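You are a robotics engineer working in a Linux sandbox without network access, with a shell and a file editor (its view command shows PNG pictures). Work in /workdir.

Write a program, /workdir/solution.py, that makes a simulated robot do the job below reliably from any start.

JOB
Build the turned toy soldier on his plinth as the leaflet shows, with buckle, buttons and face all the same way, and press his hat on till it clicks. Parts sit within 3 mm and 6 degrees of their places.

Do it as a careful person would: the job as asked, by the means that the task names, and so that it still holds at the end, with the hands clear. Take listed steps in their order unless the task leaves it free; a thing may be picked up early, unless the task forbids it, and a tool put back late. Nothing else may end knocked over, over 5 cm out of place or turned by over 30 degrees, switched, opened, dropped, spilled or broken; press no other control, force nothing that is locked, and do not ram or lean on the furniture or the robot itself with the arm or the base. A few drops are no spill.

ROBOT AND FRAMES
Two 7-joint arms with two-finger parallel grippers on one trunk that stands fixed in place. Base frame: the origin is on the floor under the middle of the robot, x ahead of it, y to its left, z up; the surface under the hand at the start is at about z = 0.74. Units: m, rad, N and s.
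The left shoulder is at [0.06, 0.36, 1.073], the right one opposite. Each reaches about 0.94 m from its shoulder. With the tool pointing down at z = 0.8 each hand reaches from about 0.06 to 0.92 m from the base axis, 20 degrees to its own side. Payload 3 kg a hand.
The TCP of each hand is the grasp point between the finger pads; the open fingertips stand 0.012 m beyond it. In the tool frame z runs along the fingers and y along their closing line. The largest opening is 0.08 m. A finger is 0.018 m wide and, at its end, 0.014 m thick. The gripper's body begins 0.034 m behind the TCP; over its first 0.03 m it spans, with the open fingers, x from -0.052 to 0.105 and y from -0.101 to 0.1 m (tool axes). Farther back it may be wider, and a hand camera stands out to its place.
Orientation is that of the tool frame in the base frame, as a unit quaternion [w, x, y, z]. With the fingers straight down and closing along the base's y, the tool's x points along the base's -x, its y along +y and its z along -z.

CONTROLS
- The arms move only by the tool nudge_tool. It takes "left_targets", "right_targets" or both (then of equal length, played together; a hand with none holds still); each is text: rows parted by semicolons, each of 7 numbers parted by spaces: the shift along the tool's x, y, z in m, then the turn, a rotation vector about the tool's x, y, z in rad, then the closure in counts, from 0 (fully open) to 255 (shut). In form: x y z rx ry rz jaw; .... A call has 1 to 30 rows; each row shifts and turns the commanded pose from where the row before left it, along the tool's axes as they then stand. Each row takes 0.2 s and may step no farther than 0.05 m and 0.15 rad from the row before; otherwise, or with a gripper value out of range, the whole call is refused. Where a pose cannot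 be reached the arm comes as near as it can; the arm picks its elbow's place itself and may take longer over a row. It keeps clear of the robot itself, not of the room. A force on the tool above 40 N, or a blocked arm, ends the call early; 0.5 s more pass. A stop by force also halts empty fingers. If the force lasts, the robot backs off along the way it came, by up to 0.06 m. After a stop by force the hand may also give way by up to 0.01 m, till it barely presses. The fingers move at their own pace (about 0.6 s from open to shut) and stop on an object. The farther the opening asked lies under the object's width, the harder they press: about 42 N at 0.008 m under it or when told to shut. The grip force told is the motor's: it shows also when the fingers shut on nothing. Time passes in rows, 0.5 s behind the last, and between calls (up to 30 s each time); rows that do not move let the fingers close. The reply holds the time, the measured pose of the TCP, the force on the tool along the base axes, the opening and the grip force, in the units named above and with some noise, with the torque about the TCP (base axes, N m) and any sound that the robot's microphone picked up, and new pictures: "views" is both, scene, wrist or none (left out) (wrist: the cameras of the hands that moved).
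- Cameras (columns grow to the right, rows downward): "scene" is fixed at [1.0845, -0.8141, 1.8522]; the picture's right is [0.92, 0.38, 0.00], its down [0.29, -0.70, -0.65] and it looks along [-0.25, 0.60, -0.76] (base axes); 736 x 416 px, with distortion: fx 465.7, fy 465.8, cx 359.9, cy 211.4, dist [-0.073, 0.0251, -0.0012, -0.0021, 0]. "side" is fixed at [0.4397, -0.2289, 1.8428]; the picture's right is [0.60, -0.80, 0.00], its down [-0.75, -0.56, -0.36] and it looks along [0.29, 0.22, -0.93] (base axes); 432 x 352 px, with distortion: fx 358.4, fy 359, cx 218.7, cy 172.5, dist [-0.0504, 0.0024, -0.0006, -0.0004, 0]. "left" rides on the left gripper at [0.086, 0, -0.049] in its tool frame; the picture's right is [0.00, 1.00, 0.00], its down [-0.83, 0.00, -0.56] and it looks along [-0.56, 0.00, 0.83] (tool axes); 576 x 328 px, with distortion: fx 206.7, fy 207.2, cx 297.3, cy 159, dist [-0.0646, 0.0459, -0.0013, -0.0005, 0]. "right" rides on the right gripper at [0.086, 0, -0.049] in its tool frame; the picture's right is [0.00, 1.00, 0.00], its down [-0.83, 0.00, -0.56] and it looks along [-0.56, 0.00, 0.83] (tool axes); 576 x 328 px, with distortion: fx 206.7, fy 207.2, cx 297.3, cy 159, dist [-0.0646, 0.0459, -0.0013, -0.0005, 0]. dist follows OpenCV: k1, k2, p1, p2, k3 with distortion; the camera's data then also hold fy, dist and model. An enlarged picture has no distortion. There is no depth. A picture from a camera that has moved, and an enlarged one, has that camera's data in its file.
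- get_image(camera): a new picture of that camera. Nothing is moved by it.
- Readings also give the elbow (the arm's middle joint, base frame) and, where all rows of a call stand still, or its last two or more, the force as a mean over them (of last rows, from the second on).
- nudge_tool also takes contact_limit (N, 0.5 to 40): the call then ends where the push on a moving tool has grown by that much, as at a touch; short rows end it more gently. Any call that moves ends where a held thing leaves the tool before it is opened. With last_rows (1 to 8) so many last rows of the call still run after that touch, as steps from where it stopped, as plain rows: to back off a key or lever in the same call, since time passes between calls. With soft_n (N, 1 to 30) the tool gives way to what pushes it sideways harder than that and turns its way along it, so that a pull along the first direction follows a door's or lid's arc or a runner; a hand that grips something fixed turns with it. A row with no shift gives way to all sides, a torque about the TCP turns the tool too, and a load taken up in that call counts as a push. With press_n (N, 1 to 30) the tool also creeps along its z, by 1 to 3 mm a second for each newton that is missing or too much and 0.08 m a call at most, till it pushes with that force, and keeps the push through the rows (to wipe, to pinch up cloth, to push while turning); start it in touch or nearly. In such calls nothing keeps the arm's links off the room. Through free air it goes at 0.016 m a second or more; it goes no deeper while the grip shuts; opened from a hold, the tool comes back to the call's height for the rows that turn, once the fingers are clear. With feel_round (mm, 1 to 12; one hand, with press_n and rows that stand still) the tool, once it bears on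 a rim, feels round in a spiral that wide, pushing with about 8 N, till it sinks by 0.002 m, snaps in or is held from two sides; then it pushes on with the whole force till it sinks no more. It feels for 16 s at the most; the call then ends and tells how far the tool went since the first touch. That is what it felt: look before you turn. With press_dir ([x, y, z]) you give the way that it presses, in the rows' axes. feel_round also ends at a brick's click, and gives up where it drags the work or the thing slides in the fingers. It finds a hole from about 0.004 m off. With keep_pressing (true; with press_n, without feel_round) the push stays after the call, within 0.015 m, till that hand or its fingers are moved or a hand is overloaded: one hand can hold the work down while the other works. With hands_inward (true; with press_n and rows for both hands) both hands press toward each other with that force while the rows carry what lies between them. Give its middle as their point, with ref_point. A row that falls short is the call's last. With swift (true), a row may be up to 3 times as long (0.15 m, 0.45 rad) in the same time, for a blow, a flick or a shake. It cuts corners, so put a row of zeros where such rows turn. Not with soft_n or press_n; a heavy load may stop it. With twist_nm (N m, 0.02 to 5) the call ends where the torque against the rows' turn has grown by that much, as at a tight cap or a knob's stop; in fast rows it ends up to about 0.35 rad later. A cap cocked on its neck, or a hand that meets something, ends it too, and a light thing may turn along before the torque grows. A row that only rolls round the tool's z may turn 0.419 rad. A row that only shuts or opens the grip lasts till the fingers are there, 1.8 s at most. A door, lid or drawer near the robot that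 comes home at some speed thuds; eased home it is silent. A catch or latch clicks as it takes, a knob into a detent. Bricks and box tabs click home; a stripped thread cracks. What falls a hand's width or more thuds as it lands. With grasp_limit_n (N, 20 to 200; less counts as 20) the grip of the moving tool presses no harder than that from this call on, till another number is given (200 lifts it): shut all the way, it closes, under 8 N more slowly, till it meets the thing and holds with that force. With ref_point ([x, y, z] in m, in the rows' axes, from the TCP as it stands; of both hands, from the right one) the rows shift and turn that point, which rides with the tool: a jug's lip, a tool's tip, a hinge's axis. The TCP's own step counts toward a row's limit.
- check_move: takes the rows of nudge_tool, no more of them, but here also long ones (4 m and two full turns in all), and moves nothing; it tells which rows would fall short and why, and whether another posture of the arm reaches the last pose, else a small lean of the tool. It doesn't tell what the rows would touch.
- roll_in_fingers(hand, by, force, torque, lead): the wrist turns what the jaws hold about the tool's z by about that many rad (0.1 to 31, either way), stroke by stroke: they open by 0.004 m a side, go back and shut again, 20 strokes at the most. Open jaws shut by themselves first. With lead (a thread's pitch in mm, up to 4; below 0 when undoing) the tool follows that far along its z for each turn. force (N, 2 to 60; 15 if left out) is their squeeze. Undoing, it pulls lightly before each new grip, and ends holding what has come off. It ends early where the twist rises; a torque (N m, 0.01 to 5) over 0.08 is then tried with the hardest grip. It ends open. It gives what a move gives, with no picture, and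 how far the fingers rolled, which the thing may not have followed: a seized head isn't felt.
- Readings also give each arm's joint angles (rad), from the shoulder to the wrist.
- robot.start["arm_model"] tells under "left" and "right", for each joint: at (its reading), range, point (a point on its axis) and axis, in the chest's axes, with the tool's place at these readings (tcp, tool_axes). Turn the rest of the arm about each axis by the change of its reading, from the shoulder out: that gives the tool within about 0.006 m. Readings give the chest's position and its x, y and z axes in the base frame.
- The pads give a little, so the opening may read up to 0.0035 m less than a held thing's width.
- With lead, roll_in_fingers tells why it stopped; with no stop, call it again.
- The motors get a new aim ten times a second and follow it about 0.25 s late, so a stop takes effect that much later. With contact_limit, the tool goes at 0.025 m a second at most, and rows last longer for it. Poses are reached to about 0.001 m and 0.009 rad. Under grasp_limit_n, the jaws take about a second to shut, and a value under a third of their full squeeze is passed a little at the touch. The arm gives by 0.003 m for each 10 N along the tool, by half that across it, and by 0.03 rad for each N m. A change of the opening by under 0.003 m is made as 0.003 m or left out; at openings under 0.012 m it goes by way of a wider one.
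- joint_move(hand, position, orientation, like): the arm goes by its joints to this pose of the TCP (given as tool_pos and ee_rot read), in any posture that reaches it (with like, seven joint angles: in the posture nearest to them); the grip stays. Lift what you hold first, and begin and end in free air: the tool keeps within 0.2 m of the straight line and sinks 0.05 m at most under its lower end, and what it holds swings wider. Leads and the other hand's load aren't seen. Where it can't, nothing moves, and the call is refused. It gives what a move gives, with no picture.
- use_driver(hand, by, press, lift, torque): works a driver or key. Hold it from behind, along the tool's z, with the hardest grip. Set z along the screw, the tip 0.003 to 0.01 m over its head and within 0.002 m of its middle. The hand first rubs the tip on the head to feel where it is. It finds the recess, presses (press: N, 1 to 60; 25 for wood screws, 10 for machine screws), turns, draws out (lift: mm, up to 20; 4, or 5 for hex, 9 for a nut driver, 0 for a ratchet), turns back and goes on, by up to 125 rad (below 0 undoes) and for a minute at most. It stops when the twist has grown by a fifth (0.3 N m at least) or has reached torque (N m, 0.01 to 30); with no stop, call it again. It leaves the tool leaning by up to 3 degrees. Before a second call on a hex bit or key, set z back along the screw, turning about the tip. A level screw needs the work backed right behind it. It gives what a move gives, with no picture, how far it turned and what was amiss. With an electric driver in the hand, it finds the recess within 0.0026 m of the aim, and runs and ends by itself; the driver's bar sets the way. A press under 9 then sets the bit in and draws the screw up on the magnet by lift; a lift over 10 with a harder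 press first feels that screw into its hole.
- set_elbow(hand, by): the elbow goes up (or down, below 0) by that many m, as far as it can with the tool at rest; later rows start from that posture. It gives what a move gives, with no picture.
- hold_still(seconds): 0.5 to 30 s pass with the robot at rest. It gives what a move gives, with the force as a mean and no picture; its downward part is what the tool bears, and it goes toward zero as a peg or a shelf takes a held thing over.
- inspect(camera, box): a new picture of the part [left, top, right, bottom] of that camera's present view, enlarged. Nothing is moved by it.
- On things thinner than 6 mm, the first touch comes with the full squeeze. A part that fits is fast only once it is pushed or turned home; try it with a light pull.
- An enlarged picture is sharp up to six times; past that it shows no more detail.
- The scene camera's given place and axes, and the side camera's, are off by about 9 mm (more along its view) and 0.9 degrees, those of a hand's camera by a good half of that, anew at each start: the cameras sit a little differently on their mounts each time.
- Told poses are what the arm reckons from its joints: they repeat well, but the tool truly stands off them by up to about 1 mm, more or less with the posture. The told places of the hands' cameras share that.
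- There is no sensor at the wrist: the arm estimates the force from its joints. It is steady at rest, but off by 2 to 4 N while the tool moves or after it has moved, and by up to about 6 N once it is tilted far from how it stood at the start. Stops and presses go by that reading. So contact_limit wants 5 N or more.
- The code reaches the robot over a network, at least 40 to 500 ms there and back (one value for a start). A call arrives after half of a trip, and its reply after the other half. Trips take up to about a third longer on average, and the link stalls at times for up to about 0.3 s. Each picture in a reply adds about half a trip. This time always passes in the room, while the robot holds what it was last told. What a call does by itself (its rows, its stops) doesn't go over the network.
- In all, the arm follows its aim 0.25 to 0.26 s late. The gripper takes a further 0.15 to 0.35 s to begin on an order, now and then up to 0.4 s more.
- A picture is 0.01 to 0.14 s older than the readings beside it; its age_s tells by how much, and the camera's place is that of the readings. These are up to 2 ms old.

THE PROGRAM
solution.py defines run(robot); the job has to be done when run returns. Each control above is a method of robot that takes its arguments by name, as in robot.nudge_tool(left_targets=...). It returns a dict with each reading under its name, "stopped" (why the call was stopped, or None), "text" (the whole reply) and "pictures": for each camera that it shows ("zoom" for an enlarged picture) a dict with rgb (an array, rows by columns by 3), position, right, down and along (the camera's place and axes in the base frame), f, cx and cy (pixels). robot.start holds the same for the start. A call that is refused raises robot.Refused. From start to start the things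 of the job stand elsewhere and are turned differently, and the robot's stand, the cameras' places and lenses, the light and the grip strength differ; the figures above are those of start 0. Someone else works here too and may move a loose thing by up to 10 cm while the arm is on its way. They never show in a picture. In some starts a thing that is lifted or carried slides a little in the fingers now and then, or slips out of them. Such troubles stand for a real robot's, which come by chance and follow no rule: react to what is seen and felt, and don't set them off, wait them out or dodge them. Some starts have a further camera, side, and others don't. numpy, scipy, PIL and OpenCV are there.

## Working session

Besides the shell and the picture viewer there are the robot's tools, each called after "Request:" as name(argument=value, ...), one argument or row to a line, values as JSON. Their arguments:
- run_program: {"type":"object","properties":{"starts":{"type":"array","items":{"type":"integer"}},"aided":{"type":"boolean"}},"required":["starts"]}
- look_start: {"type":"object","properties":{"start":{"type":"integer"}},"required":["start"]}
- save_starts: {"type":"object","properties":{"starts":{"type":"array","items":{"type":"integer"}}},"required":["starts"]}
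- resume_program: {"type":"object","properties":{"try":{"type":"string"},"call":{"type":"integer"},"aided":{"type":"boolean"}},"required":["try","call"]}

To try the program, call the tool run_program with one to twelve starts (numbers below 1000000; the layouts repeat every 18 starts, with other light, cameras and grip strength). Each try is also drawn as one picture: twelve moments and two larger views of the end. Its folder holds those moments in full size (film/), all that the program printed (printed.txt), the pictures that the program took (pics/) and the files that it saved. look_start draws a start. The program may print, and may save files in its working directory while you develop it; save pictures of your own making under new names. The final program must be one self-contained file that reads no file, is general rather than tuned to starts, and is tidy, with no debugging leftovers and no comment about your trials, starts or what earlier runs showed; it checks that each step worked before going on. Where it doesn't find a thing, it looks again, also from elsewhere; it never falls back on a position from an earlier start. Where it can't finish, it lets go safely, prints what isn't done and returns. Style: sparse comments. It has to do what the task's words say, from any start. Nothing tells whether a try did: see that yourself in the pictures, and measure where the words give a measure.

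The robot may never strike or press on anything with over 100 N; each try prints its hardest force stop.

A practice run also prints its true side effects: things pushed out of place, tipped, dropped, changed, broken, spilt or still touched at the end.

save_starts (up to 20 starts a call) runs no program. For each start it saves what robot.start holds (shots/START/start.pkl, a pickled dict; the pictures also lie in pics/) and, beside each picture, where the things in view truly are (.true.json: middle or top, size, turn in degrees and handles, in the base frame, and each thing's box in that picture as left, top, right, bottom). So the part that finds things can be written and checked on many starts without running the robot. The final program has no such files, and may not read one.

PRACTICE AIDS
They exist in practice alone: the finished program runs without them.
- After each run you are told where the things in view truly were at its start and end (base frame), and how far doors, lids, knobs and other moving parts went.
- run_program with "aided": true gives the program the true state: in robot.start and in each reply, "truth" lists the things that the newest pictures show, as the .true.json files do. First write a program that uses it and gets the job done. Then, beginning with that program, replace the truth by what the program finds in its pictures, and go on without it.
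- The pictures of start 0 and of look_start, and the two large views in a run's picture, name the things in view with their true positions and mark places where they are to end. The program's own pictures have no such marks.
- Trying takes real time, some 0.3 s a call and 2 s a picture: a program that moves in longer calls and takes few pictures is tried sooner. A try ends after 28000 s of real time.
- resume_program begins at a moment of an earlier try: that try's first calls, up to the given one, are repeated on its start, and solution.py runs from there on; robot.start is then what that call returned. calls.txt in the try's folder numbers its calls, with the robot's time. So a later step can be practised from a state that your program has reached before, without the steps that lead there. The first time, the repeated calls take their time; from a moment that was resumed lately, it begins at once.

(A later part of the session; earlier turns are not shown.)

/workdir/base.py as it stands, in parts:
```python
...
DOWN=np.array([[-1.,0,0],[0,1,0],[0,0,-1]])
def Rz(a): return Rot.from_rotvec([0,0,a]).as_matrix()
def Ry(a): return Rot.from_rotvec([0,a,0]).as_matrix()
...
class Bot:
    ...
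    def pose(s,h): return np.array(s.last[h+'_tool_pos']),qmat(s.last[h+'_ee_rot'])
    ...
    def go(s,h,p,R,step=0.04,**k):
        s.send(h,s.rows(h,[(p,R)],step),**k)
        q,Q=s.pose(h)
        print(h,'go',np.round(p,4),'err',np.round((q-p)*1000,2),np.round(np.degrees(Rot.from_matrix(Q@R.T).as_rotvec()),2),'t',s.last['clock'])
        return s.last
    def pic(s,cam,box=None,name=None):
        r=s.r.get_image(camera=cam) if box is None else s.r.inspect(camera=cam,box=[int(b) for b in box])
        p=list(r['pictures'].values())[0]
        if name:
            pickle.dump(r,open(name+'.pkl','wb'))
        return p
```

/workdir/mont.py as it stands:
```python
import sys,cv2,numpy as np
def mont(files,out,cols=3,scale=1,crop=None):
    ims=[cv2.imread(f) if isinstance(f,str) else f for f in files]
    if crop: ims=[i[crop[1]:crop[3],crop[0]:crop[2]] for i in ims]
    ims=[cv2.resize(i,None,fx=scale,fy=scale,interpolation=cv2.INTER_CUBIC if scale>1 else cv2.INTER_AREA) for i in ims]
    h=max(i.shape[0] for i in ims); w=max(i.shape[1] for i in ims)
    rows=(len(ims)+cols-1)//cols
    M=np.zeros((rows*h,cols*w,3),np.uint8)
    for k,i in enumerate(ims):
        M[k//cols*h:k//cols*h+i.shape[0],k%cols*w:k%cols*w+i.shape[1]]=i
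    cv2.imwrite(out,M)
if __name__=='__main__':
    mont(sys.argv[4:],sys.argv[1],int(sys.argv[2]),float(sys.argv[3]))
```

Request:
run_program(
  starts=[1],
  aided=true,
)

```text
start 1: the program ran to its end; ended at 9 s after 9 calls; force stops 0; side effects: none; picture: runs/003_start1/film.png
truly, at the start (base frame, m): dowelled plinth middle [0.744, -0.025, 0.787], turned -84.0 degrees; boot middle [0.582, 0.156, 0.762], turned -99.0 degrees; trouser leg middle [0.736, 0.334, 0.766], turned 140.0 degrees; boot middle [0.644, 0.244, 0.762], turned -95.0 degrees; trouser leg middle [0.671, 0.41, 0.751], turned 178.0 degrees; coat skirt middle [0.72, 0.191, 0.768], turned -83.0 degrees; belt middle [0.83, 0.404, 0.744], turned -110.0 degrees; buttoned chest middle [0.91, 0.269, 0.765], turned -32.0 degrees; shoulder yoke middle [0.743, 0.262, 0.76], turned 5.0 degrees; arm middle [0.92, -0.285, 0.748], turned -138.0 degrees; arm middle [0.942, -0.425, 0.748], turned -169.0 degrees; painted head middle [0.647, -0.251, 0.774], turned -57.0 degrees; hat brim middle [0.665, -0.393, 0.759], turned -90.0 degrees; plume middle [0.818, -0.466, 0.759], turned 93.0 degrees; tall hat middle [0.761, -0.429, 0.766], turned -41.0 degrees; soldier body board middle [0.721, 0.261, 0.744], turned -95.0 degrees
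truly, at the end (base frame, m): dowelled plinth middle [0.744, -0.025, 0.787], turned -84.0 degrees; boot middle [0.582, 0.156, 0.762], turned -99.0 degrees; trouser leg middle [0.736, 0.334, 0.766], turned 140.0 degrees; boot middle [0.644, 0.244, 0.762], turned -95.0 degrees; trouser leg middle [0.671, 0.41, 0.751], turned 178.0 degrees; coat skirt middle [0.72, 0.191, 0.768], turned -83.0 degrees; belt middle [0.83, 0.404, 0.744], turned -110.0 degrees; buttoned chest middle [0.91, 0.269, 0.765], turned -32.0 degrees; shoulder yoke middle [0.743, 0.262, 0.76], turned 5.0 degrees; arm middle [0.92, -0.285, 0.748], turned -138.0 degrees; arm middle [0.942, -0.425, 0.748], turned -169.0 degrees; painted head middle [0.647, -0.251, 0.774], turned -57.0 degrees; hat brim middle [0.665, -0.393, 0.759], turned -90.0 degrees; plume middle [0.818, -0.466, 0.759], turned 93.0 degrees; tall hat middle [0.761, -0.429, 0.766], turned -41.0 degrees; toy soldier leaflet middle [1.02, -0.028, 0.873], turned -90.0 degrees
[0.0, 0.0, 1.0]]
taken dict_keys(['stopped', 'text', 'taken', 'truth', 'pictures'])
0.97 times; it has an f, cx and cy of its own
{'position': array([ 0.623 , -0.0509,  1.0126]), 'right': array([0.0028, 1.    , 0.002 ]), 'down': array([ 0.5455, -0.0032,  0.8381]), 'along': array([ 0.8381, -0.0013, -0.5455]), 'f': 201.5, 'cx': 293.9, 'cy': 157.6, 'age_s': 0.05, 'rgb': (326, 576, 3)} dict_keys(['stopped', 'text', '0.97 times; it has an f, cx and cy of its own', 'truth', 'pictures'])
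2.14 times; it has an f, cx and cy of its own
{'position': array([ 0.623 , -0.0509,  1.0126]), 'right': array([0.0028, 1.    , 0.002 ]), 'down': array([ 0.5456, -0.0032,  0.8381]), 'along': array([ 0.8381, -0.0013, -0.5456]), 'f': 442.3, 'cx': 445.8, 'cy': 258.4, 'age_s': 0.026, 'rgb': (326, 576, 3)} dict_keys(['stopped', 'text', '2.14 times; it has an f, cx and cy of its own', 'truth', 'pictures'])
2.14 times; it has an f, cx and cy of its own
{'position': array([ 0.623 , -0.0509,  1.0126]), 'right': array([0.0028, 1.    , 0.002 ]), 'down': array([ 0.5456, -0.0032,  0.8381]), 'along': array([ 0.8381, -0.0013, -0.5456]), 'f': 442.3, 'cx': 227.1, 'cy': 259.1, 'age_s': 0.048, 'rgb': (326, 576, 3)} dict_keys(['stopped', 'text', '2.14 times; it has an f, cx and cy of its own', 'truth', 'pictures'])
2.13 times; it has an f, cx and cy of its own
{'position': array([ 0.623 , -0.0509,  1.0126]), 'right': array([0.0028, 1.    , 0.002 ]), 'down': array([ 0.5456, -0.0032,  0.8381]), 'along': array([ 0.8381, -0.0013, -0.5456]), 'f': 440.8, 'cx': 445.4, 'cy': 41.0, 'age_s': 0.023, 'rgb': (326, 576, 3)} dict_keys(['stopped', 'text', '2.13 times; it has an f, cx and cy of its own', 'truth', 'pictures'])
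2.13 times; it has an f, cx and cy of its own
{'position': array([ 0.623 , -0.0509,  1.0126]), 'right': array([0.0028, 1.    , 0.002 ]), 'down': array([ 0.5456, -0.0032,  0.8381]), 'along': array([ 0.8381, -0.0013, -0.5456]), 'f': 440.3, 'cx': 227.2, 'cy': 40.6, 'age_s': 0.022, 'rgb': (326, 576, 3)} dict_keys(['stopped', 'text', '2.13 times; it has an f, cx and cy of its own', 'truth', 'pictures'])
5.92 times; it has an f, cx and cy of its own
{'position': array([ 0.623 , -0.0509,  1.0126]), 'right': array([0.0028, 1.    , 0.002 ]), 'down': array([ 0.5456, -0.0032,  0.8381]), 'along': array([ 0.8381, -0.0013, -0.5456]), 'f': 1224.2, 'cx': 283.8, 'cy': 112.1, 'age_s': 0.021, 'rgb': (326, 576, 3)} dict_keys(['stopped', 'text', '5.92 times; it has an f, cx and cy of its own', 'truth', 'pictures'])
```

```bash
cd /workdir; ls runs/003_start1 runs/003_start1/pics; head -30 runs/003_start1/printed.txt; cat runs/003_start1/calls.txt | cut -c1-200; python3 mont.py v/a.png 2 1.5 runs/003_start1/pics/*zoom*.png
```

```text
runs/003_start1:
calls.txt
film
film.png
pics
printed.txt
solution.py

runs/003_start1/pics:
000_left.json
000_left.png
000_right.json
000_right.png
000_scene.json
000_scene.png
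000_side.json
000_side.png
004_right.json
004_right.png
005_zoom.json
005_zoom.png
006_zoom.json
006_zoom.png
007_zoom.json
007_zoom.png
008_zoom.json
008_zoom.png
009_zoom.json
009_zoom.png
010_zoom.json
010_zoom.png
left go [0.5  0.4  1.05] err [ 0.6 -0.6  0.3] [0. 0. 0.] t 2.6
right go [ 0.72 -0.05  1.  ] err [ 0.2 -0.4  0.6] [ 0.14  0.19 -0.09] t 5.6
clock: 5.6
left_tool_pos: [0.5013, 0.3993, 1.0497]
left_ee_rot: [0.0, 0.0, 1.0, 0.0]
left_wrist_force: [0.1, 1.3, 1.1]
left_wrist_torque: [-0.06, 0.09, 0.31]
left_width: 0.0799
left_finger_force: 0.1
left_joint angles: [0.056, -0.291, -0.138, 2.443, -0.047, 0.988, -0.051]
left_elbow: [0.0479, 0.3721, 1.3991]
right_tool_pos: [0.7202, -0.0504, 1.0006]
right_ee_rot: [0.197, 0.001, 0.98, 0.001]
right_wrist_force: [3.3, 0.6, -0.8]
right_wrist_torque: [-0.01, 0.44, -0.06]
right_width: 0.0799
right_finger_force: 0.0
right_joint angles: [0.347, 0.466, 0.126, 1.719, -0.382, 0.632, 0.724]
right_elbow: [0.259, -0.277, 1.3179]
right joints allow a turn about the tool's z of: [2.094, -4.712]
chest position: [0.0001, 0.0, 1.0729]
chest axes: [[1.0, 0.0, 0.0], [0.0, 1.0, 0.0], [0.0, 0.0, 1.0]]
taken dict_keys(['stopped', 'text', 'taken', 'truth', 'pictures'])
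0.97 times; it has an f, cx and cy of its own
{'position': array([ 0.623 , -0.0509,  1.0126]), 'right': array([0.0028, 1.    , 0.002 ]), 'down': array([ 0.5455, -0.0032,  0.8381]), 'along': array([ 0.8381, -0.0013, -0.5455]), 'f': 201.5, 'cx': 293.9, 'cy': 157.6, 'age_s': 0.05, 'rgb': (326, 576, 3)} dict_keys(['stopped', 'text', '0.97 times; it has an f, cx and cy of its own', 'truth', 'pictures'])
2.14 times; it has an f, cx and cy of its own
{'position': array([ 0.623 , -0.0509,  1.0126]), 'right': array([0.0028, 1.    , 0.002 ]), 'down': array([ 0.5456, -0.0032,  0.8381]), 'along': array([ 0.8381, -0.0013, -0.5456]), 'f': 442.3, 'cx': 445.8, 'cy': 258.4, 'age_s': 0.026, 'rgb': (326, 576, 3)} dict_keys(['stopped', 'text', '2.14 times; it has an f, cx and cy of its own', 'truth', 'pictures'])
2.14 times; it has an f, cx and cy of its own
{'position': array([ 0.623 , -0.0509,  1.0126]), 'right': array([0.0028, 1.    , 0.002 ]), 'down': array([ 0.5456, -0.0032,  0.8381]), 'along': array([ 0.8381, -0.0013, -0.5456]), 'f': 442.3, 'cx': 227.1, 'cy': 259.1, 'age_s': 0.048, 'rgb': (326, 576, 3)} dict_keys(['stopped', 'text', '2.14 times; it has an f, cx and cy of its own', 'truth', 'pictures'])
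2.13 times; it has an f, cx and cy of its own
1 2.6 s nudge_tool
2 5.6 s nudge_tool
3 5.9 s get_image
4 6.3 s inspect
5 6.8 s inspect
6 7.2 s inspect
7 7.6 s inspect
8 8.0 s inspect
9 8.5 s inspect
```

View /workdir/v/a.png

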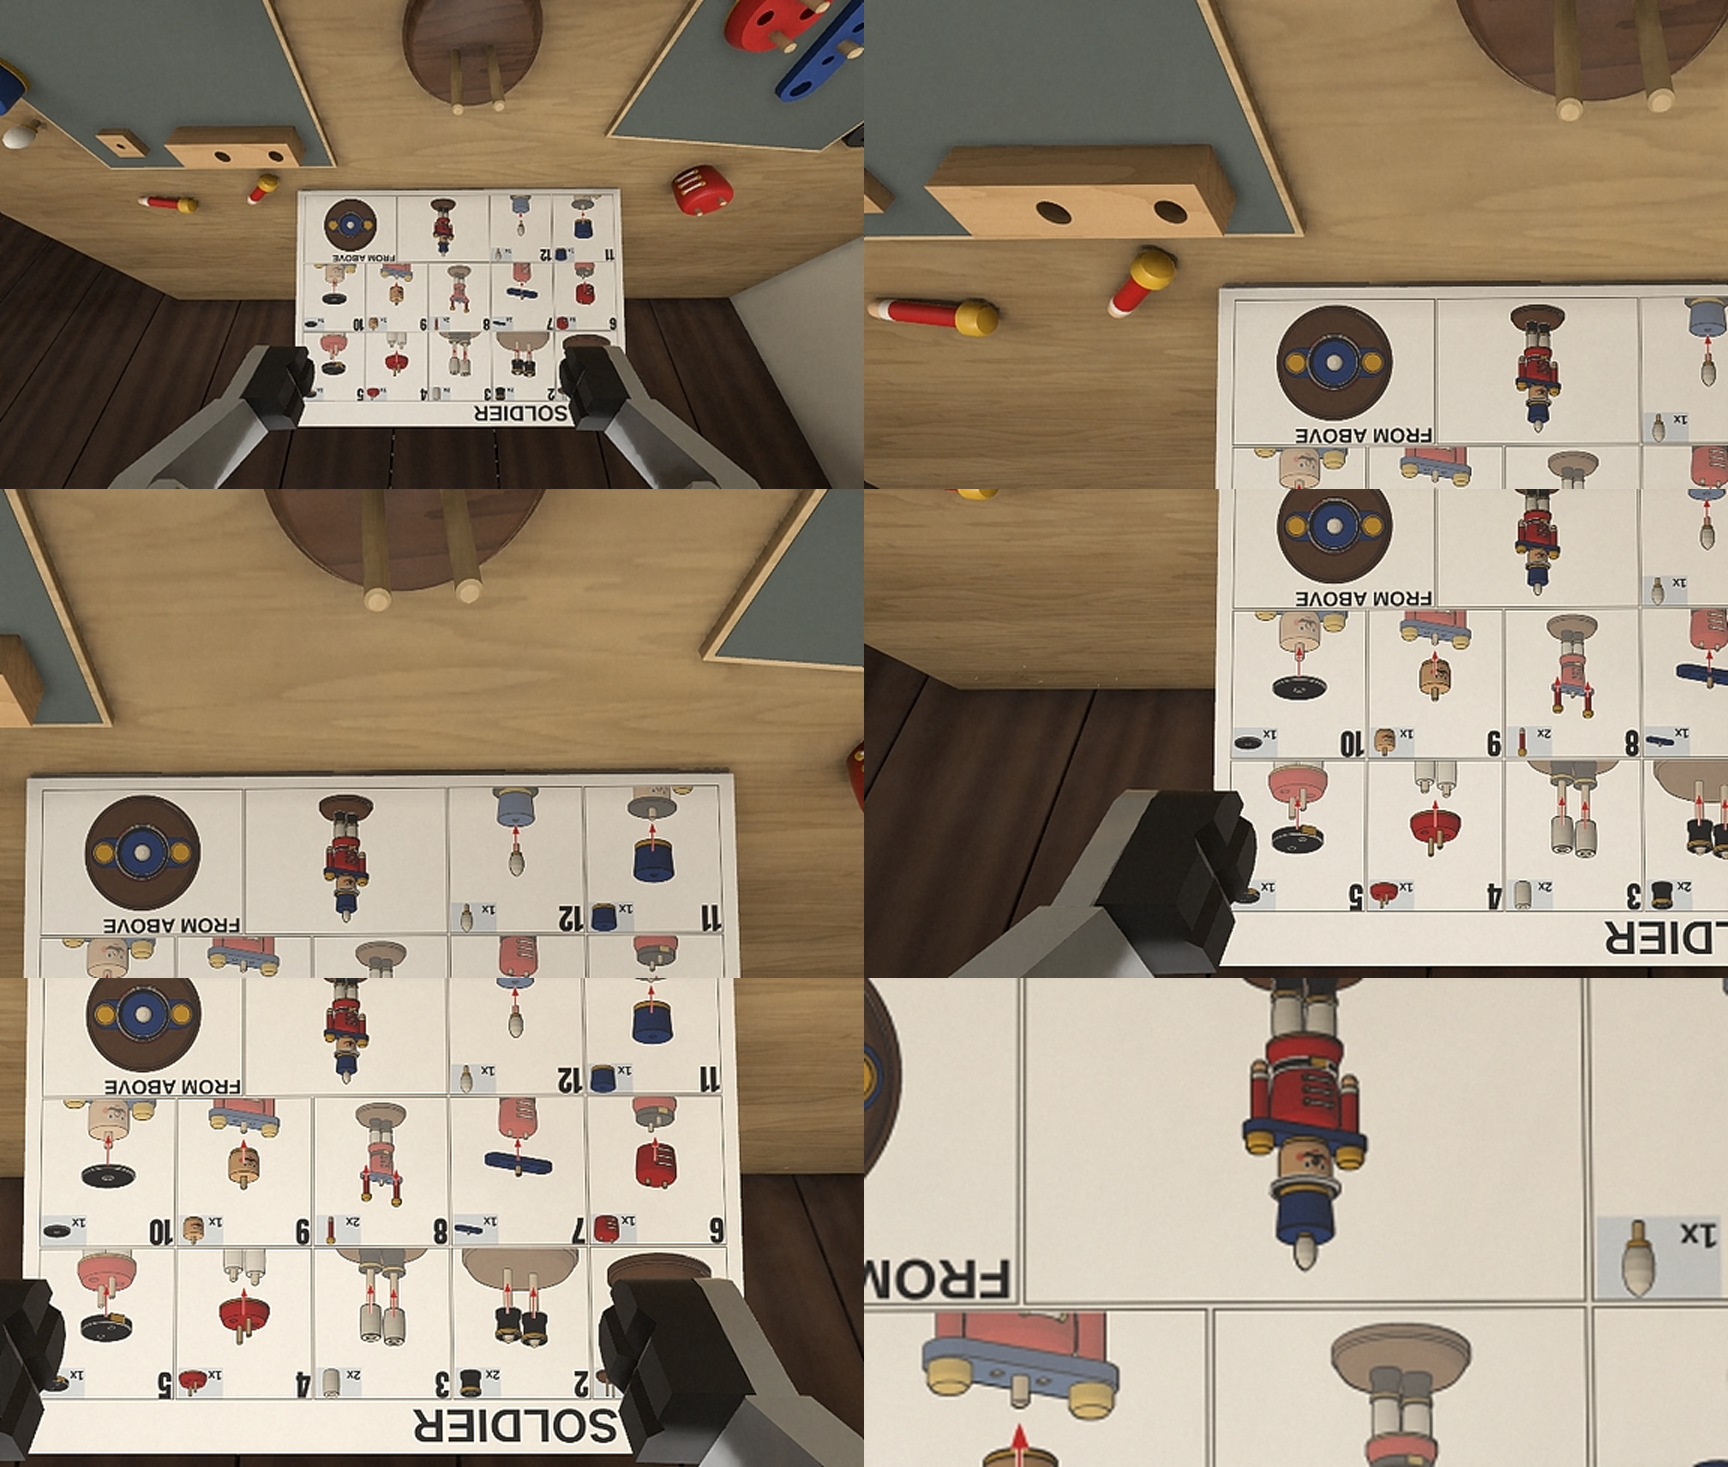

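```bash
cd /workdir; cat >> base.py <<'E'
def proj(c,P):
    d=np.asarray(P,float)-c['position']
    z=d@c['along']; x=d@c['right']/z; y=d@c['down']/z
    if 'dist' in c:
        k1,k2,p1,p2,k3=c['dist']; r=x*x+y*y; g=1+k1*r+k2*r*r+k3*r**3
        x,y=x*g+2*p1*x*y+p2*(r+2*x*x),y*g+p1*(r+2*y*y)+2*p2*x*y
    return np.stack([c['cx']+c['f']*x,c['cy']+c.get('fy',c['f'])*y],-1)
def camat(b,h):
    p,R=b.pose(h); c=dict(b.r.start['pictures'][h])
    c['position']=p+R@np.array([.086,0,-.049]); c['right']=R[:,1]; c['down']=R@np.array([-.826,0,-.563]); c['along']=R@np.array([-.563,0,.826])
    return c
def zoomat(b,h,P,z=6,name=None):
    u,v=proj(camat(b,h),P); w,hh=288/z,164/z
    u=np.clip(u,w,576-w); v=np.clip(v,hh,328-hh)
    return b.pic(h,[round(u-w),round(v-hh),round(u+w),round(v+hh)],name)
E
cat > t1.py <<'E'
def run(robot):
    b=Bot(robot)
    b.go('left',[0.5,0.4,1.05],DOWN)
    b.go('right',[0.8,-0.03,1.03],Ry(-0.4)@DOWN)
    r=robot.get_image(camera='right')
    for y in (100,150,200,250):
        for x in (150,245,340):
            robot.inspect(camera='right',box=[x,y,x+104,y+59])
E
cat base.py t1.py > solution.py
```

```text
(no output)
```

Request:
run_program(
  starts=[1],
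  aided=true,
)

```text
start 1: the program ran to its end; ended at 11 s after 15 calls; force stops 0; side effects: none; picture: runs/004_start1/film.png
truly, at the start (base frame, m): dowelled plinth middle [0.744, -0.025, 0.787], turned -84.0 degrees; boot middle [0.582, 0.156, 0.762], turned -99.0 degrees; trouser leg middle [0.736, 0.334, 0.766], turned 140.0 degrees; boot middle [0.644, 0.244, 0.762], turned -95.0 degrees; trouser leg middle [0.671, 0.41, 0.751], turned 178.0 degrees; coat skirt middle [0.72, 0.191, 0.768], turned -83.0 degrees; belt middle [0.83, 0.404, 0.744], turned -110.0 degrees; buttoned chest middle [0.91, 0.269, 0.765], turned -32.0 degrees; shoulder yoke middle [0.743, 0.262, 0.76], turned 5.0 degrees; arm middle [0.92, -0.285, 0.748], turned -138.0 degrees; arm middle [0.942, -0.425, 0.748], turned -169.0 degrees; painted head middle [0.647, -0.251, 0.774], turned -57.0 degrees; hat brim middle [0.665, -0.393, 0.759], turned -90.0 degrees; plume middle [0.818, -0.466, 0.759], turned 93.0 degrees; tall hat middle [0.761, -0.429, 0.766], turned -41.0 degrees; soldier body board middle [0.721, 0.261, 0.744], turned -95.0 degrees
truly, at the end (base frame, m): dowelled plinth middle [0.744, -0.025, 0.787], turned -84.0 degrees; boot middle [0.582, 0.156, 0.762], turned -99.0 degrees; trouser leg middle [0.736, 0.334, 0.766], turned 140.0 degrees; boot middle [0.644, 0.244, 0.762], turned -95.0 degrees; trouser leg middle [0.671, 0.41, 0.751], turned 178.0 degrees; coat skirt middle [0.72, 0.191, 0.768], turned -83.0 degrees; belt middle [0.83, 0.404, 0.744], turned -110.0 degrees; buttoned chest middle [0.91, 0.269, 0.765], turned -32.0 degrees; shoulder yoke middle [0.743, 0.262, 0.76], turned 5.0 degrees; arm middle [0.92, -0.285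, 0.748], turned -138.0 degrees; arm middle [0.942, -0.425, 0.748], turned -169.0 degrees; painted head middle [0.647, -0.251, 0.774], turned -57.0 degrees; hat brim middle [0.665, -0.393, 0.759], turned -90.0 degrees; plume middle [0.818, -0.466, 0.759], turned 93.0 degrees; tall hat middle [0.761, -0.429, 0.766], turned -41.0 degrees; toy soldier leaflet middle [1.02, -0.028, 0.873], turned -90.0 degrees
left go [0.5  0.4  1.05] err [ 0.6 -0.6  0.3] [0. 0. 0.] t 2.6
right go [ 0.8  -0.03  1.03] err [0.3 0.3 0. ] [-0.02  0.32  0.11] t 5.2
```

```bash
cd /workdir; python3 -c "
import glob,json,cv2,numpy as np
F=1150;W=1900;H=1300
M=np.zeros((H,W,3),np.uint8)
for f in sorted(glob.glob('runs/004_start1/pics/*zoom.png')):
    c=json.load(open(f[:-3]+'json')); im=cv2.imread(f); s=F/c['f']
    A=np.array([[s,0,900-s*c['cx']],[0,s,380-s*c['cy']]])
    w=cv2.warpAffine(im,A,(W,H)); m=cv2.warpAffine(np.ones(im.shape[:2],np.uint8),A,(W,H),flags=0)
    m=cv2.erode(m,np.ones((3,3)))>0; M[m]=w[m]
cv2.imwrite('v/a.png',M[::-1,::-1])
"
```

```text
(no output)
```

View /workdir/v/a.png

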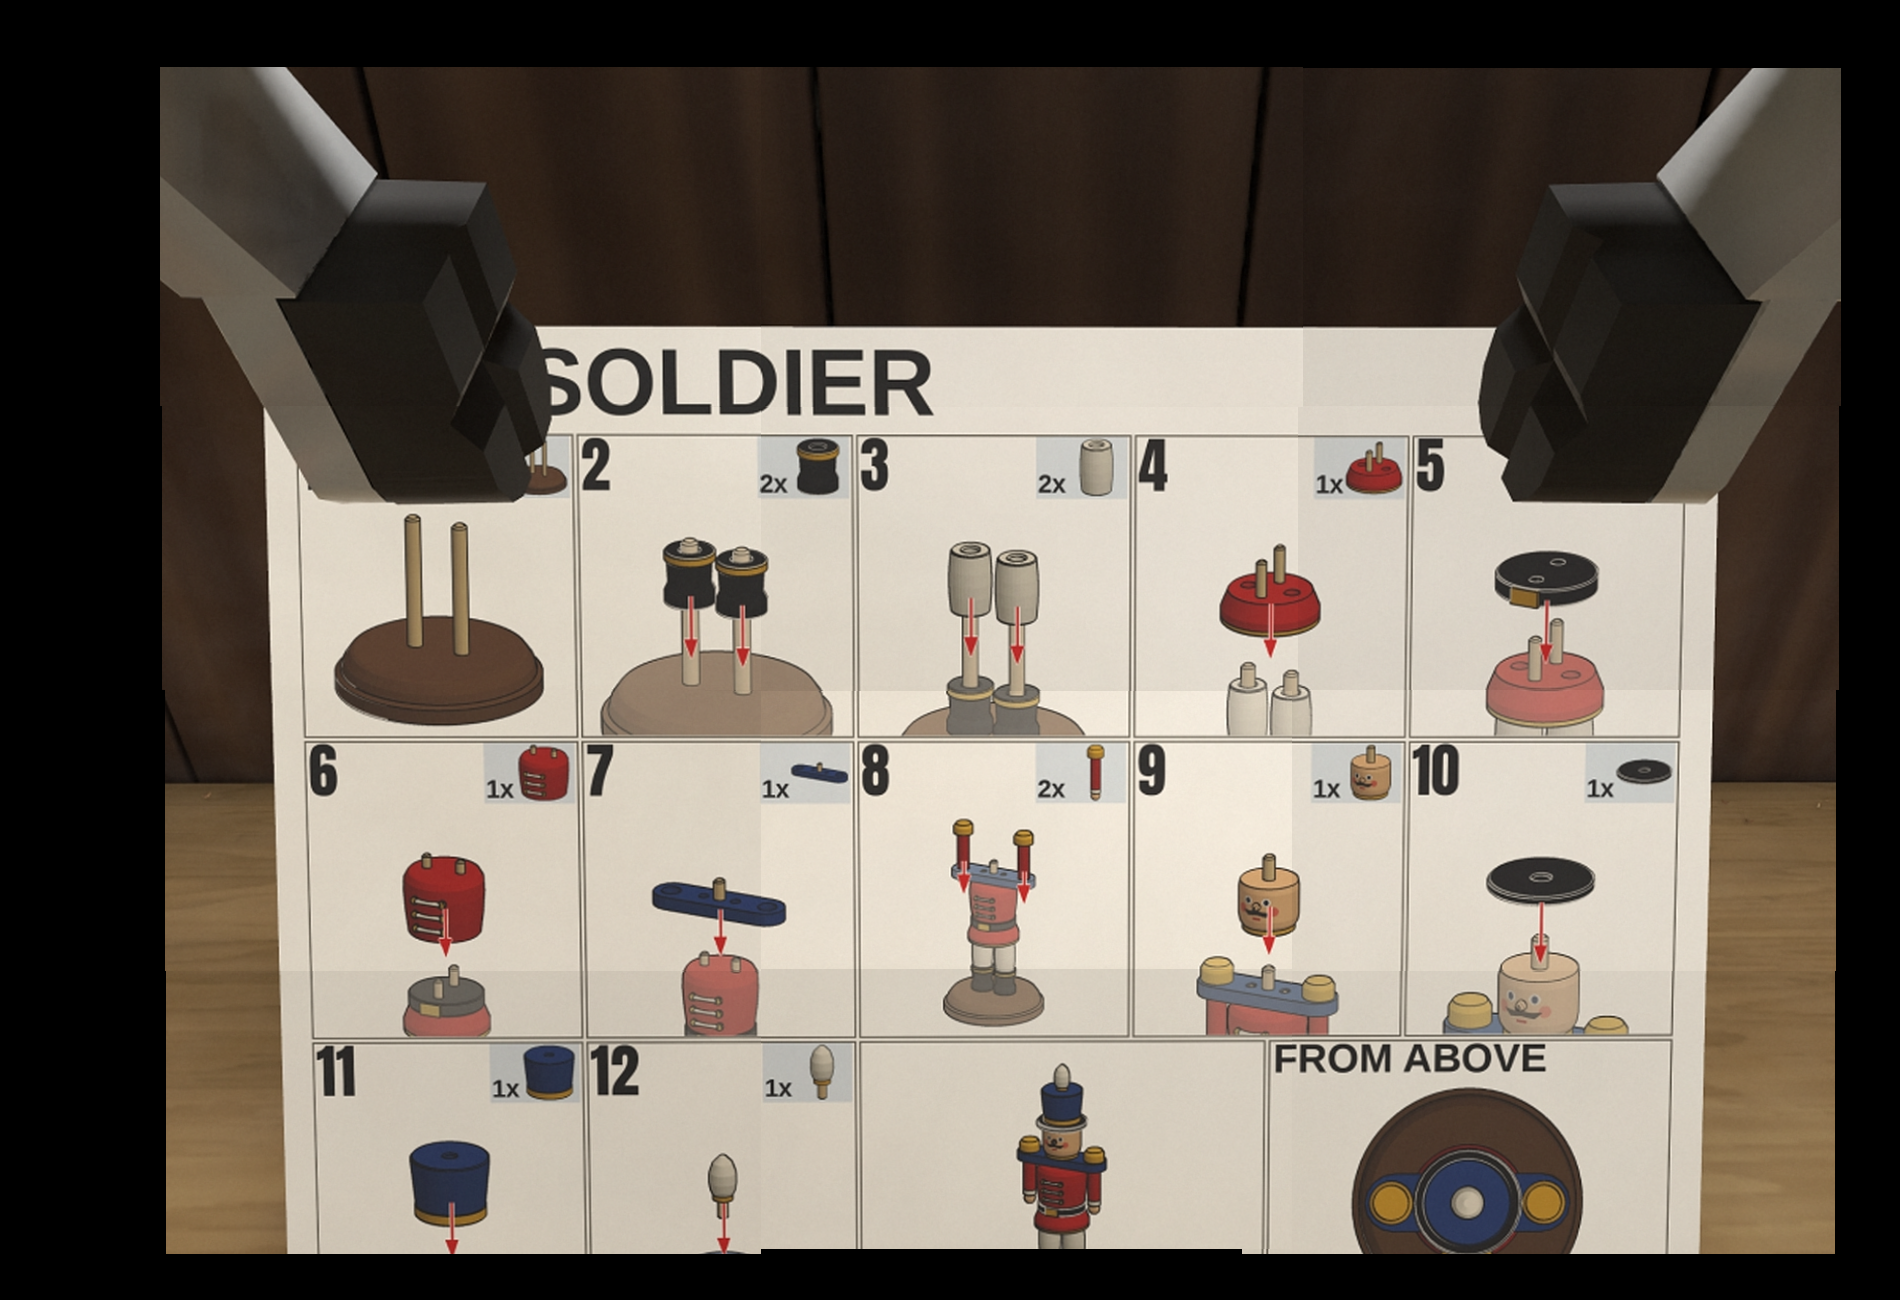

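```bash
cd /workdir; cat >> base.py <<'E'
CAM=np.array([.086,0,-.049])
def viewpose(P,dist,yaw,pitch,off=0.0):
    """yaw: heading of the view; pitch: lean of the line of sight from vertical; off: how far above the optical axis P is"""
    d=Rz(yaw)@np.array([np.sin(pitch),0,-np.cos(pitch)])
    R=Rz(yaw)@Ry(-(pitch+off-0.598))@DOWN
    return np.array(P)-dist*d-R@CAM,R
E
cat > t1.py <<'E'
def run(robot):
    b=Bot(robot)
    T=robot.start['truth']
    T=T['things'] if isinstance(T,dict) else T
    T=sorted(T,key=lambda t:t['centre'][1])
    log=[]
    b.go('left',[0.45,0.45,1.05],DOWN)
    for h in ('right','left'):
        for t in T:
            if 'board' in t['name'] or 'leaflet' in t['name']: continue
            P=np.array(t['centre'])
            if (P[1]>0.1)!=(h=='left'): continue
            big='plinth' in t['name']
            for yaw,pitch in ((0,0.0),(0.7,0.75),(-0.7,1.0)) if P[0]<0.85 else ((0,0.45),(0.5,0.85),(-0.5,0.85)):
                p,R=viewpose(P,0.24 if big else 0.19,yaw,pitch,0.3 if pitch==0 else 0.0)
                b.go(h,p,R)
                z=2.0 if big else 3 if 'yoke' in t['name'] else 4
                c=zoomat(b,h,P,z)
                log.append(dict(t=t,h=h,pose=b.pose(h),c=c,q=b.last[h+'_joint angles']))
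        if h=='right': b.go('right',[0.45,-0.45,1.05],DOWN)
    pickle.dump(log,open('close.pkl','wb'))
E
cat base.py t1.py > solution.py
```

```text
(no output)
```

Request:
run_program(
  starts=[1],
  aided=true,
)

```text
start 1: the program ran to its end; ended at 152 s after 92 calls; force stops 0; side effects: none; picture: runs/005_start1/film.png
truly, at the start (base frame, m): dowelled plinth middle [0.744, -0.025, 0.787], turned -84.0 degrees; boot middle [0.582, 0.156, 0.762], turned -99.0 degrees; trouser leg middle [0.736, 0.334, 0.766], turned 140.0 degrees; boot middle [0.644, 0.244, 0.762], turned -95.0 degrees; trouser leg middle [0.671, 0.41, 0.751], turned 178.0 degrees; coat skirt middle [0.72, 0.191, 0.768], turned -83.0 degrees; belt middle [0.83, 0.404, 0.744], turned -110.0 degrees; buttoned chest middle [0.91, 0.269, 0.765], turned -32.0 degrees; shoulder yoke middle [0.743, 0.262, 0.76], turned 5.0 degrees; arm middle [0.92, -0.285, 0.748], turned -138.0 degrees; arm middle [0.942, -0.425, 0.748], turned -169.0 degrees; painted head middle [0.647, -0.251, 0.774], turned -57.0 degrees; hat brim middle [0.665, -0.393, 0.759], turned -90.0 degrees; plume middle [0.818, -0.466, 0.759], turned 93.0 degrees; tall hat middle [0.761, -0.429, 0.766], turned -41.0 degrees; soldier body board middle [0.721, 0.261, 0.744], turned -95.0 degrees
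truly, at the end (base frame, m): dowelled plinth middle [0.744, -0.025, 0.787], turned -84.0 degrees; boot middle [0.582, 0.156, 0.762], turned -99.0 degrees; trouser leg middle [0.736, 0.334, 0.766], turned 140.0 degrees; boot middle [0.644, 0.244, 0.762], turned -95.0 degrees; trouser leg middle [0.671, 0.41, 0.751], turned 178.0 degrees; coat skirt middle [0.72, 0.191, 0.768], turned -83.0 degrees; belt middle [0.83, 0.404, 0.744], turned -110.0 degrees; buttoned chest middle [0.91, 0.269, 0.765], turned -32.0 degrees; shoulder yoke middle [0.743, 0.262, 0.76], turned 5.0 degrees; arm middle [0.92, -0.285, 0.748], turned -138.0 degrees; arm middle [0.942, -0.425, 0.748], turned -169.0 degrees; painted head middle [0.647, -0.251, 0.774], turned -57.0 degrees; hat brim middle [0.665, -0.393, 0.759], turned -90.0 degrees; plume middle [0.818, -0.466, 0.759], turned 93.0 degrees; tall hat middle [0.761, -0.429, 0.766], turned -41.0 degrees; soldier body board middle [0.721, 0.261, 0.744], turned -95.0 degrees
6] t 54.8
right go [ 0.5999 -0.2113  0.8652] err [ 0.59 -0.06 -0.11] [-0.04 -0.2  -0.48] t 58.4
right go [ 0.8118 -0.025   0.9549] err [-44.32 -36.1  -18.81] [-2.75 -7.74 -7.48] t 61.6
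right go [ 0.6896 -0.0708  0.9272] err [-0.87 -0.45  0.11] [-0.03  0.02  0.25] t 64.5
right go [0.6647 0.0418 0.9052] err [0.57 0.24 0.17] [-0.02  0.06 -0.14] t 68.2
right go [ 0.45 -0.45  1.05] err [ 0.   0.  -0.7] [0.11 0.11 0.11] t 72.4
left go [0.6498 0.156  0.8799] err [0.88 0.4  0.49] [ 0.24 -0.05  0.08] t 75.2
left go [0.5536 0.1321 0.8656] err [-0.84  0.09 -0.11] [-0.28  0.06  0.09] t 77.9
left go [0.5349 0.1957 0.8532] err [ 0.69  0.14 -0.41] [ 0.04  0.16 -0.25] t 81.6
left go [0.7878 0.191  0.8859] err [-1.92  0.5   2.09] [ 0.11 -0.64 -0.02] t 87.2
left go [0.6916 0.1671 0.8716] err [1.26 0.49 0.19] [-0.16  0.34  0.37] t 90.0
left go [0.6729 0.2307 0.8592] err [ 0.59 -0.66  0.69] [ 0.17 -0.27 -0.44] t 93.7
left go [0.7118 0.244  0.8799] err [-0.42  0.2  -0.01] [-0.11  0.3   0.02] t 96.7
left go [0.6156 0.2201 0.8656] err [ 0.66  0.49 -0.51] [-0.35 -0.09  0.12] t 99.3
left go [0.5969 0.2837 0.8532] err [-0.41 -0.66  0.79] [0.47 0.15 0.07] t 102.9
left go [0.8108 0.262  0.8779] err [-8.92  1.5  -2.31] [-0.59 -1.45 -1.65] t 106.2
left go [0.7146 0.2381 0.8636] err [-0.14  0.99  0.39] [-0.36 -0.1   0.33] t 109.1
left go [0.6959 0.3017 0.8512] err [ 0.29 -1.46  0.49] [ 0.4   0.03 -0.4 ] t 112.8
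left go [0.9052 0.269  0.8749] err [-47.89   7.7   -5.94] [-2.39 -6.86 -8.91] t 115.8
left go [0.8685 0.2464 0.8644] err [0.16 1.15 0.11] [-0.09 -0.17  0.05] t 118.2
left go [0.8685 0.2916 0.8644] err [ 0.06 -1.35  0.51] [-0.1   0.35 -0.32] t 121.2
left go [0.8038 0.334  0.8839] err [-1.62  0.6  -0.71] [-0.19 -0.17  0.26] t 124.0
left go [0.7076 0.3101 0.8696] err [ 0.76 -0.11  0.79] [-0.13 -0.01  0.14] t 127.0
left go [0.6889 0.3737 0.8572] err [ 0.29 -0.26  0.79] [ 0.45  0.03 -0.02] t 130.6
left go [0.8978 0.404  0.8619] err [-57.12  -9.4   -2.71] [ -4.03 -10.35 -10.56] t 133.7
left go [0.8016 0.3801 0.8476] err [0.16 0.79 0.69] [0.33 0.03 0.27] t 136.7
left go [0.7829 0.4437 0.8352] err [ 0.29 -0.26 -0.11] [-0.1  -0.29 -0.37] t 140.3
left go [0.7388 0.41   0.8689] err [ 0.08 -0.1   0.39] [-0.02  0.17 -0.11] t 143.5
left go [0.6426 0.3861 0.8546] err [ 0.26 -0.11 -0.31] [-0.19 -0.15 -0.02] t 146.3
STOP stopped in row 12 (left hand): the arm was blocked; the commanded pose is now the measured one
left go [0.6239 0.4497 0.8422] err [  3.89 -17.66   6.19] [0.86 1.76 7.66] t 151.3
```

```bash
cd /workdir; ls runs/005_start1; cat runs/005_start1/printed.txt | cut -c1-100
```

```text
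calls.txt
close.pkl
film
film.png
pics
printed.txt
solution.py
left go [0.45 0.45 1.05] err [ 0.2  0.2 -0.1] [-0.23 -0.11  0.  ] t 2.3
right go [ 0.8858 -0.466   0.8769] err [-74.42  47.7   28.79] [-0.02 -3.29 -0.11] t 5.5
right go [ 0.7896 -0.4899  0.8626] err [ 0.16  1.39 -0.01] [0.16 0.22 0.02] t 9.0
right go [ 0.7709 -0.4263  0.8502] err [-0.61 -0.66  0.09] [-0.19 -0.35 -0.  ] t 12.6
right go [ 0.8288 -0.429   0.8839] err [-8.92  0.   -4.31] [-2.23 -5.34 -5.58] t 16.4
right go [ 0.7326 -0.4529  0.8696] err [-0.04  0.19 -0.81] [ 0.02 -0.08  0.14] t 19.6
right go [ 0.7139 -0.3893  0.8572] err [-0.11 -0.06  0.39] [ 0.28 -0.17 -0.17] t 23.2
right go [ 0.9372 -0.425   0.8579] err [-69.89  10.6   -2.14] [ -3.55  -9.02 -12.07] t 25.9
right go [ 0.9005 -0.4476  0.8474] err [0.56 1.05 1.31] [ 0.03 -0.14 -0.05] t 28.6
right go [ 0.9005 -0.4024  0.8474] err [-0.14 -0.15 -0.09] [-0.25 -0.08  0.02] t 31.6
right go [ 0.7328 -0.393   0.8769] err [-0.72  0.2   0.59] [0.24 0.06 0.08] t 34.4
right go [ 0.6366 -0.4169  0.8626] err [ 0.36 -0.31 -0.21] [-0.27 -0.31  0.11] t 37.0
right go [ 0.6179 -0.3533  0.8502] err [0.79 0.14 0.29] [ 0.4   0.15 -0.2 ] t 40.6
right go [ 0.9152 -0.285   0.8579] err [-61.09 -13.6   -2.84] [-2.42 -5.83 -7.76] t 43.8
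right go [ 0.8785 -0.3076  0.8474] err [ 0.06  0.65 -0.19] [ 0.27 -0.08 -0.13] t 46.3
right go [ 0.8785 -0.2624  0.8474] err [-0.14  0.25  0.11] [-0.2   0.14  0.01] t 49.3
right go [ 0.7148 -0.251   0.8919] err [ 0.38 -1.4   0.59] [ 0.13 -0.28  0.1 ] t 52.1
right go [ 0.6186 -0.2749  0.8776] err [-0.04  0.49  0.19] [0.04 0.17 0.26] t 54.8
right go [ 0.5999 -0.2113  0.8652] err [ 0.59 -0.06 -0.11] [-0.04 -0.2  -0.48] t 58.4
right go [ 0.8118 -0.025   0.9549] err [-44.32 -36.1  -18.81] [-2.75 -7.74 -7.48] t 61.6
right go [ 0.6896 -0.0708  0.9272] err [-0.87 -0.45  0.11] [-0.03  0.02  0.25] t 64.5
right go [0.6647 0.0418 0.9052] err [0.57 0.24 0.17] [-0.02  0.06 -0.14] t 68.2
right go [ 0.45 -0.45  1.05] err [ 0.   0.  -0.7] [0.11 0.11 0.11] t 72.4
left go [0.6498 0.156  0.8799] err [0.88 0.4  0.49] [ 0.24 -0.05  0.08] t 75.2
left go [0.5536 0.1321 0.8656] err [-0.84  0.09 -0.11] [-0.28  0.06  0.09] t 77.9
left go [0.5349 0.1957 0.8532] err [ 0.69  0.14 -0.41] [ 0.04  0.16 -0.25] t 81.6
left go [0.7878 0.191  0.8859] err [-1.92  0.5   2.09] [ 0.11 -0.64 -0.02] t 87.2
left go [0.6916 0.1671 0.8716] err [1.26 0.49 0.19] [-0.16  0.34  0.37] t 90.0
left go [0.6729 0.2307 0.8592] err [ 0.59 -0.66  0.69] [ 0.17 -0.27 -0.44] t 93.7
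left go [0.7118 0.244  0.8799] err [-0.42  0.2  -0.01] [-0.11  0.3   0.02] t 96.7
left go [0.6156 0.2201 0.8656] err [ 0.66  0.49 -0.51] [-0.35 -0.09  0.12] t 99.3
left go [0.5969 0.2837 0.8532] err [-0.41 -0.66  0.79] [0.47 0.15 0.07] t 102.9
left go [0.8108 0.262  0.8779] err [-8.92  1.5  -2.31] [-0.59 -1.45 -1.65] t 106.2
left go [0.7146 0.2381 0.8636] err [-0.14  0.99  0.39] [-0.36 -0.1   0.33] t 109.1
left go [0.6959 0.3017 0.8512] err [ 0.29 -1.46  0.49] [ 0.4   0.03 -0.4 ] t 112.8
left go [0.9052 0.269  0.8749] err [-47.89   7.7   -5.94] [-2.39 -6.86 -8.91] t 115.8
left go [0.8685 0.2464 0.8644] err [0.16 1.15 0.11] [-0.09 -0.17  0.05] t 118.2
left go [0.8685 0.2916 0.8644] err [ 0.06 -1.35  0.51] [-0.1   0.35 -0.32] t 121.2
left go [0.8038 0.334  0.8839] err [-1.62  0.6  -0.71] [-0.19 -0.17  0.26] t 124.0
left go [0.7076 0.3101 0.8696] err [ 0.76 -0.11  0.79] [-0.13 -0.01  0.14] t 127.0
left go [0.6889 0.3737 0.8572] err [ 0.29 -0.26  0.79] [ 0.45  0.03 -0.02] t 130.6
left go [0.8978 0.404  0.8619] err [-57.12  -9.4   -2.71] [ -4.03 -10.35 -10.56] t 133.7
left go [0.8016 0.3801 0.8476] err [0.16 0.79 0.69] [0.33 0.03 0.27] t 136.7
left go [0.7829 0.4437 0.8352] err [ 0.29 -0.26 -0.11] [-0.1  -0.29 -0.37] t 140.3
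left go [0.7388 0.41   0.8689] err [ 0.08 -0.1   0.39] [-0.02  0.17 -0.11] t 143.5
left go [0.6426 0.3861 0.8546] err [ 0.26 -0.11 -0.31] [-0.19 -0.15 -0.02] t 146.3
STOP stopped in row 12 (left hand): the arm was blocked; the commanded pose is now the measured one
left go [0.6239 0.4497 0.8422] err [  3.89 -17.66   6.19] [0.86 1.76 7.66] t 151.3
```

```bash
cd /workdir; python3 -c "
import pickle,cv2,numpy as np
from mont import mont
L=pickle.load(open('runs/005_start1/close.pkl','rb'))
ims=[cv2.cvtColor(l['c']['rgb'],cv2.COLOR_RGB2BGR)[:,108:468] for l in L]
mont(ims[:21],'v/a.png',6,0.9)
mont(ims[21:],'v/b.png',6,0.9)
"
```

```text
(no output)
```

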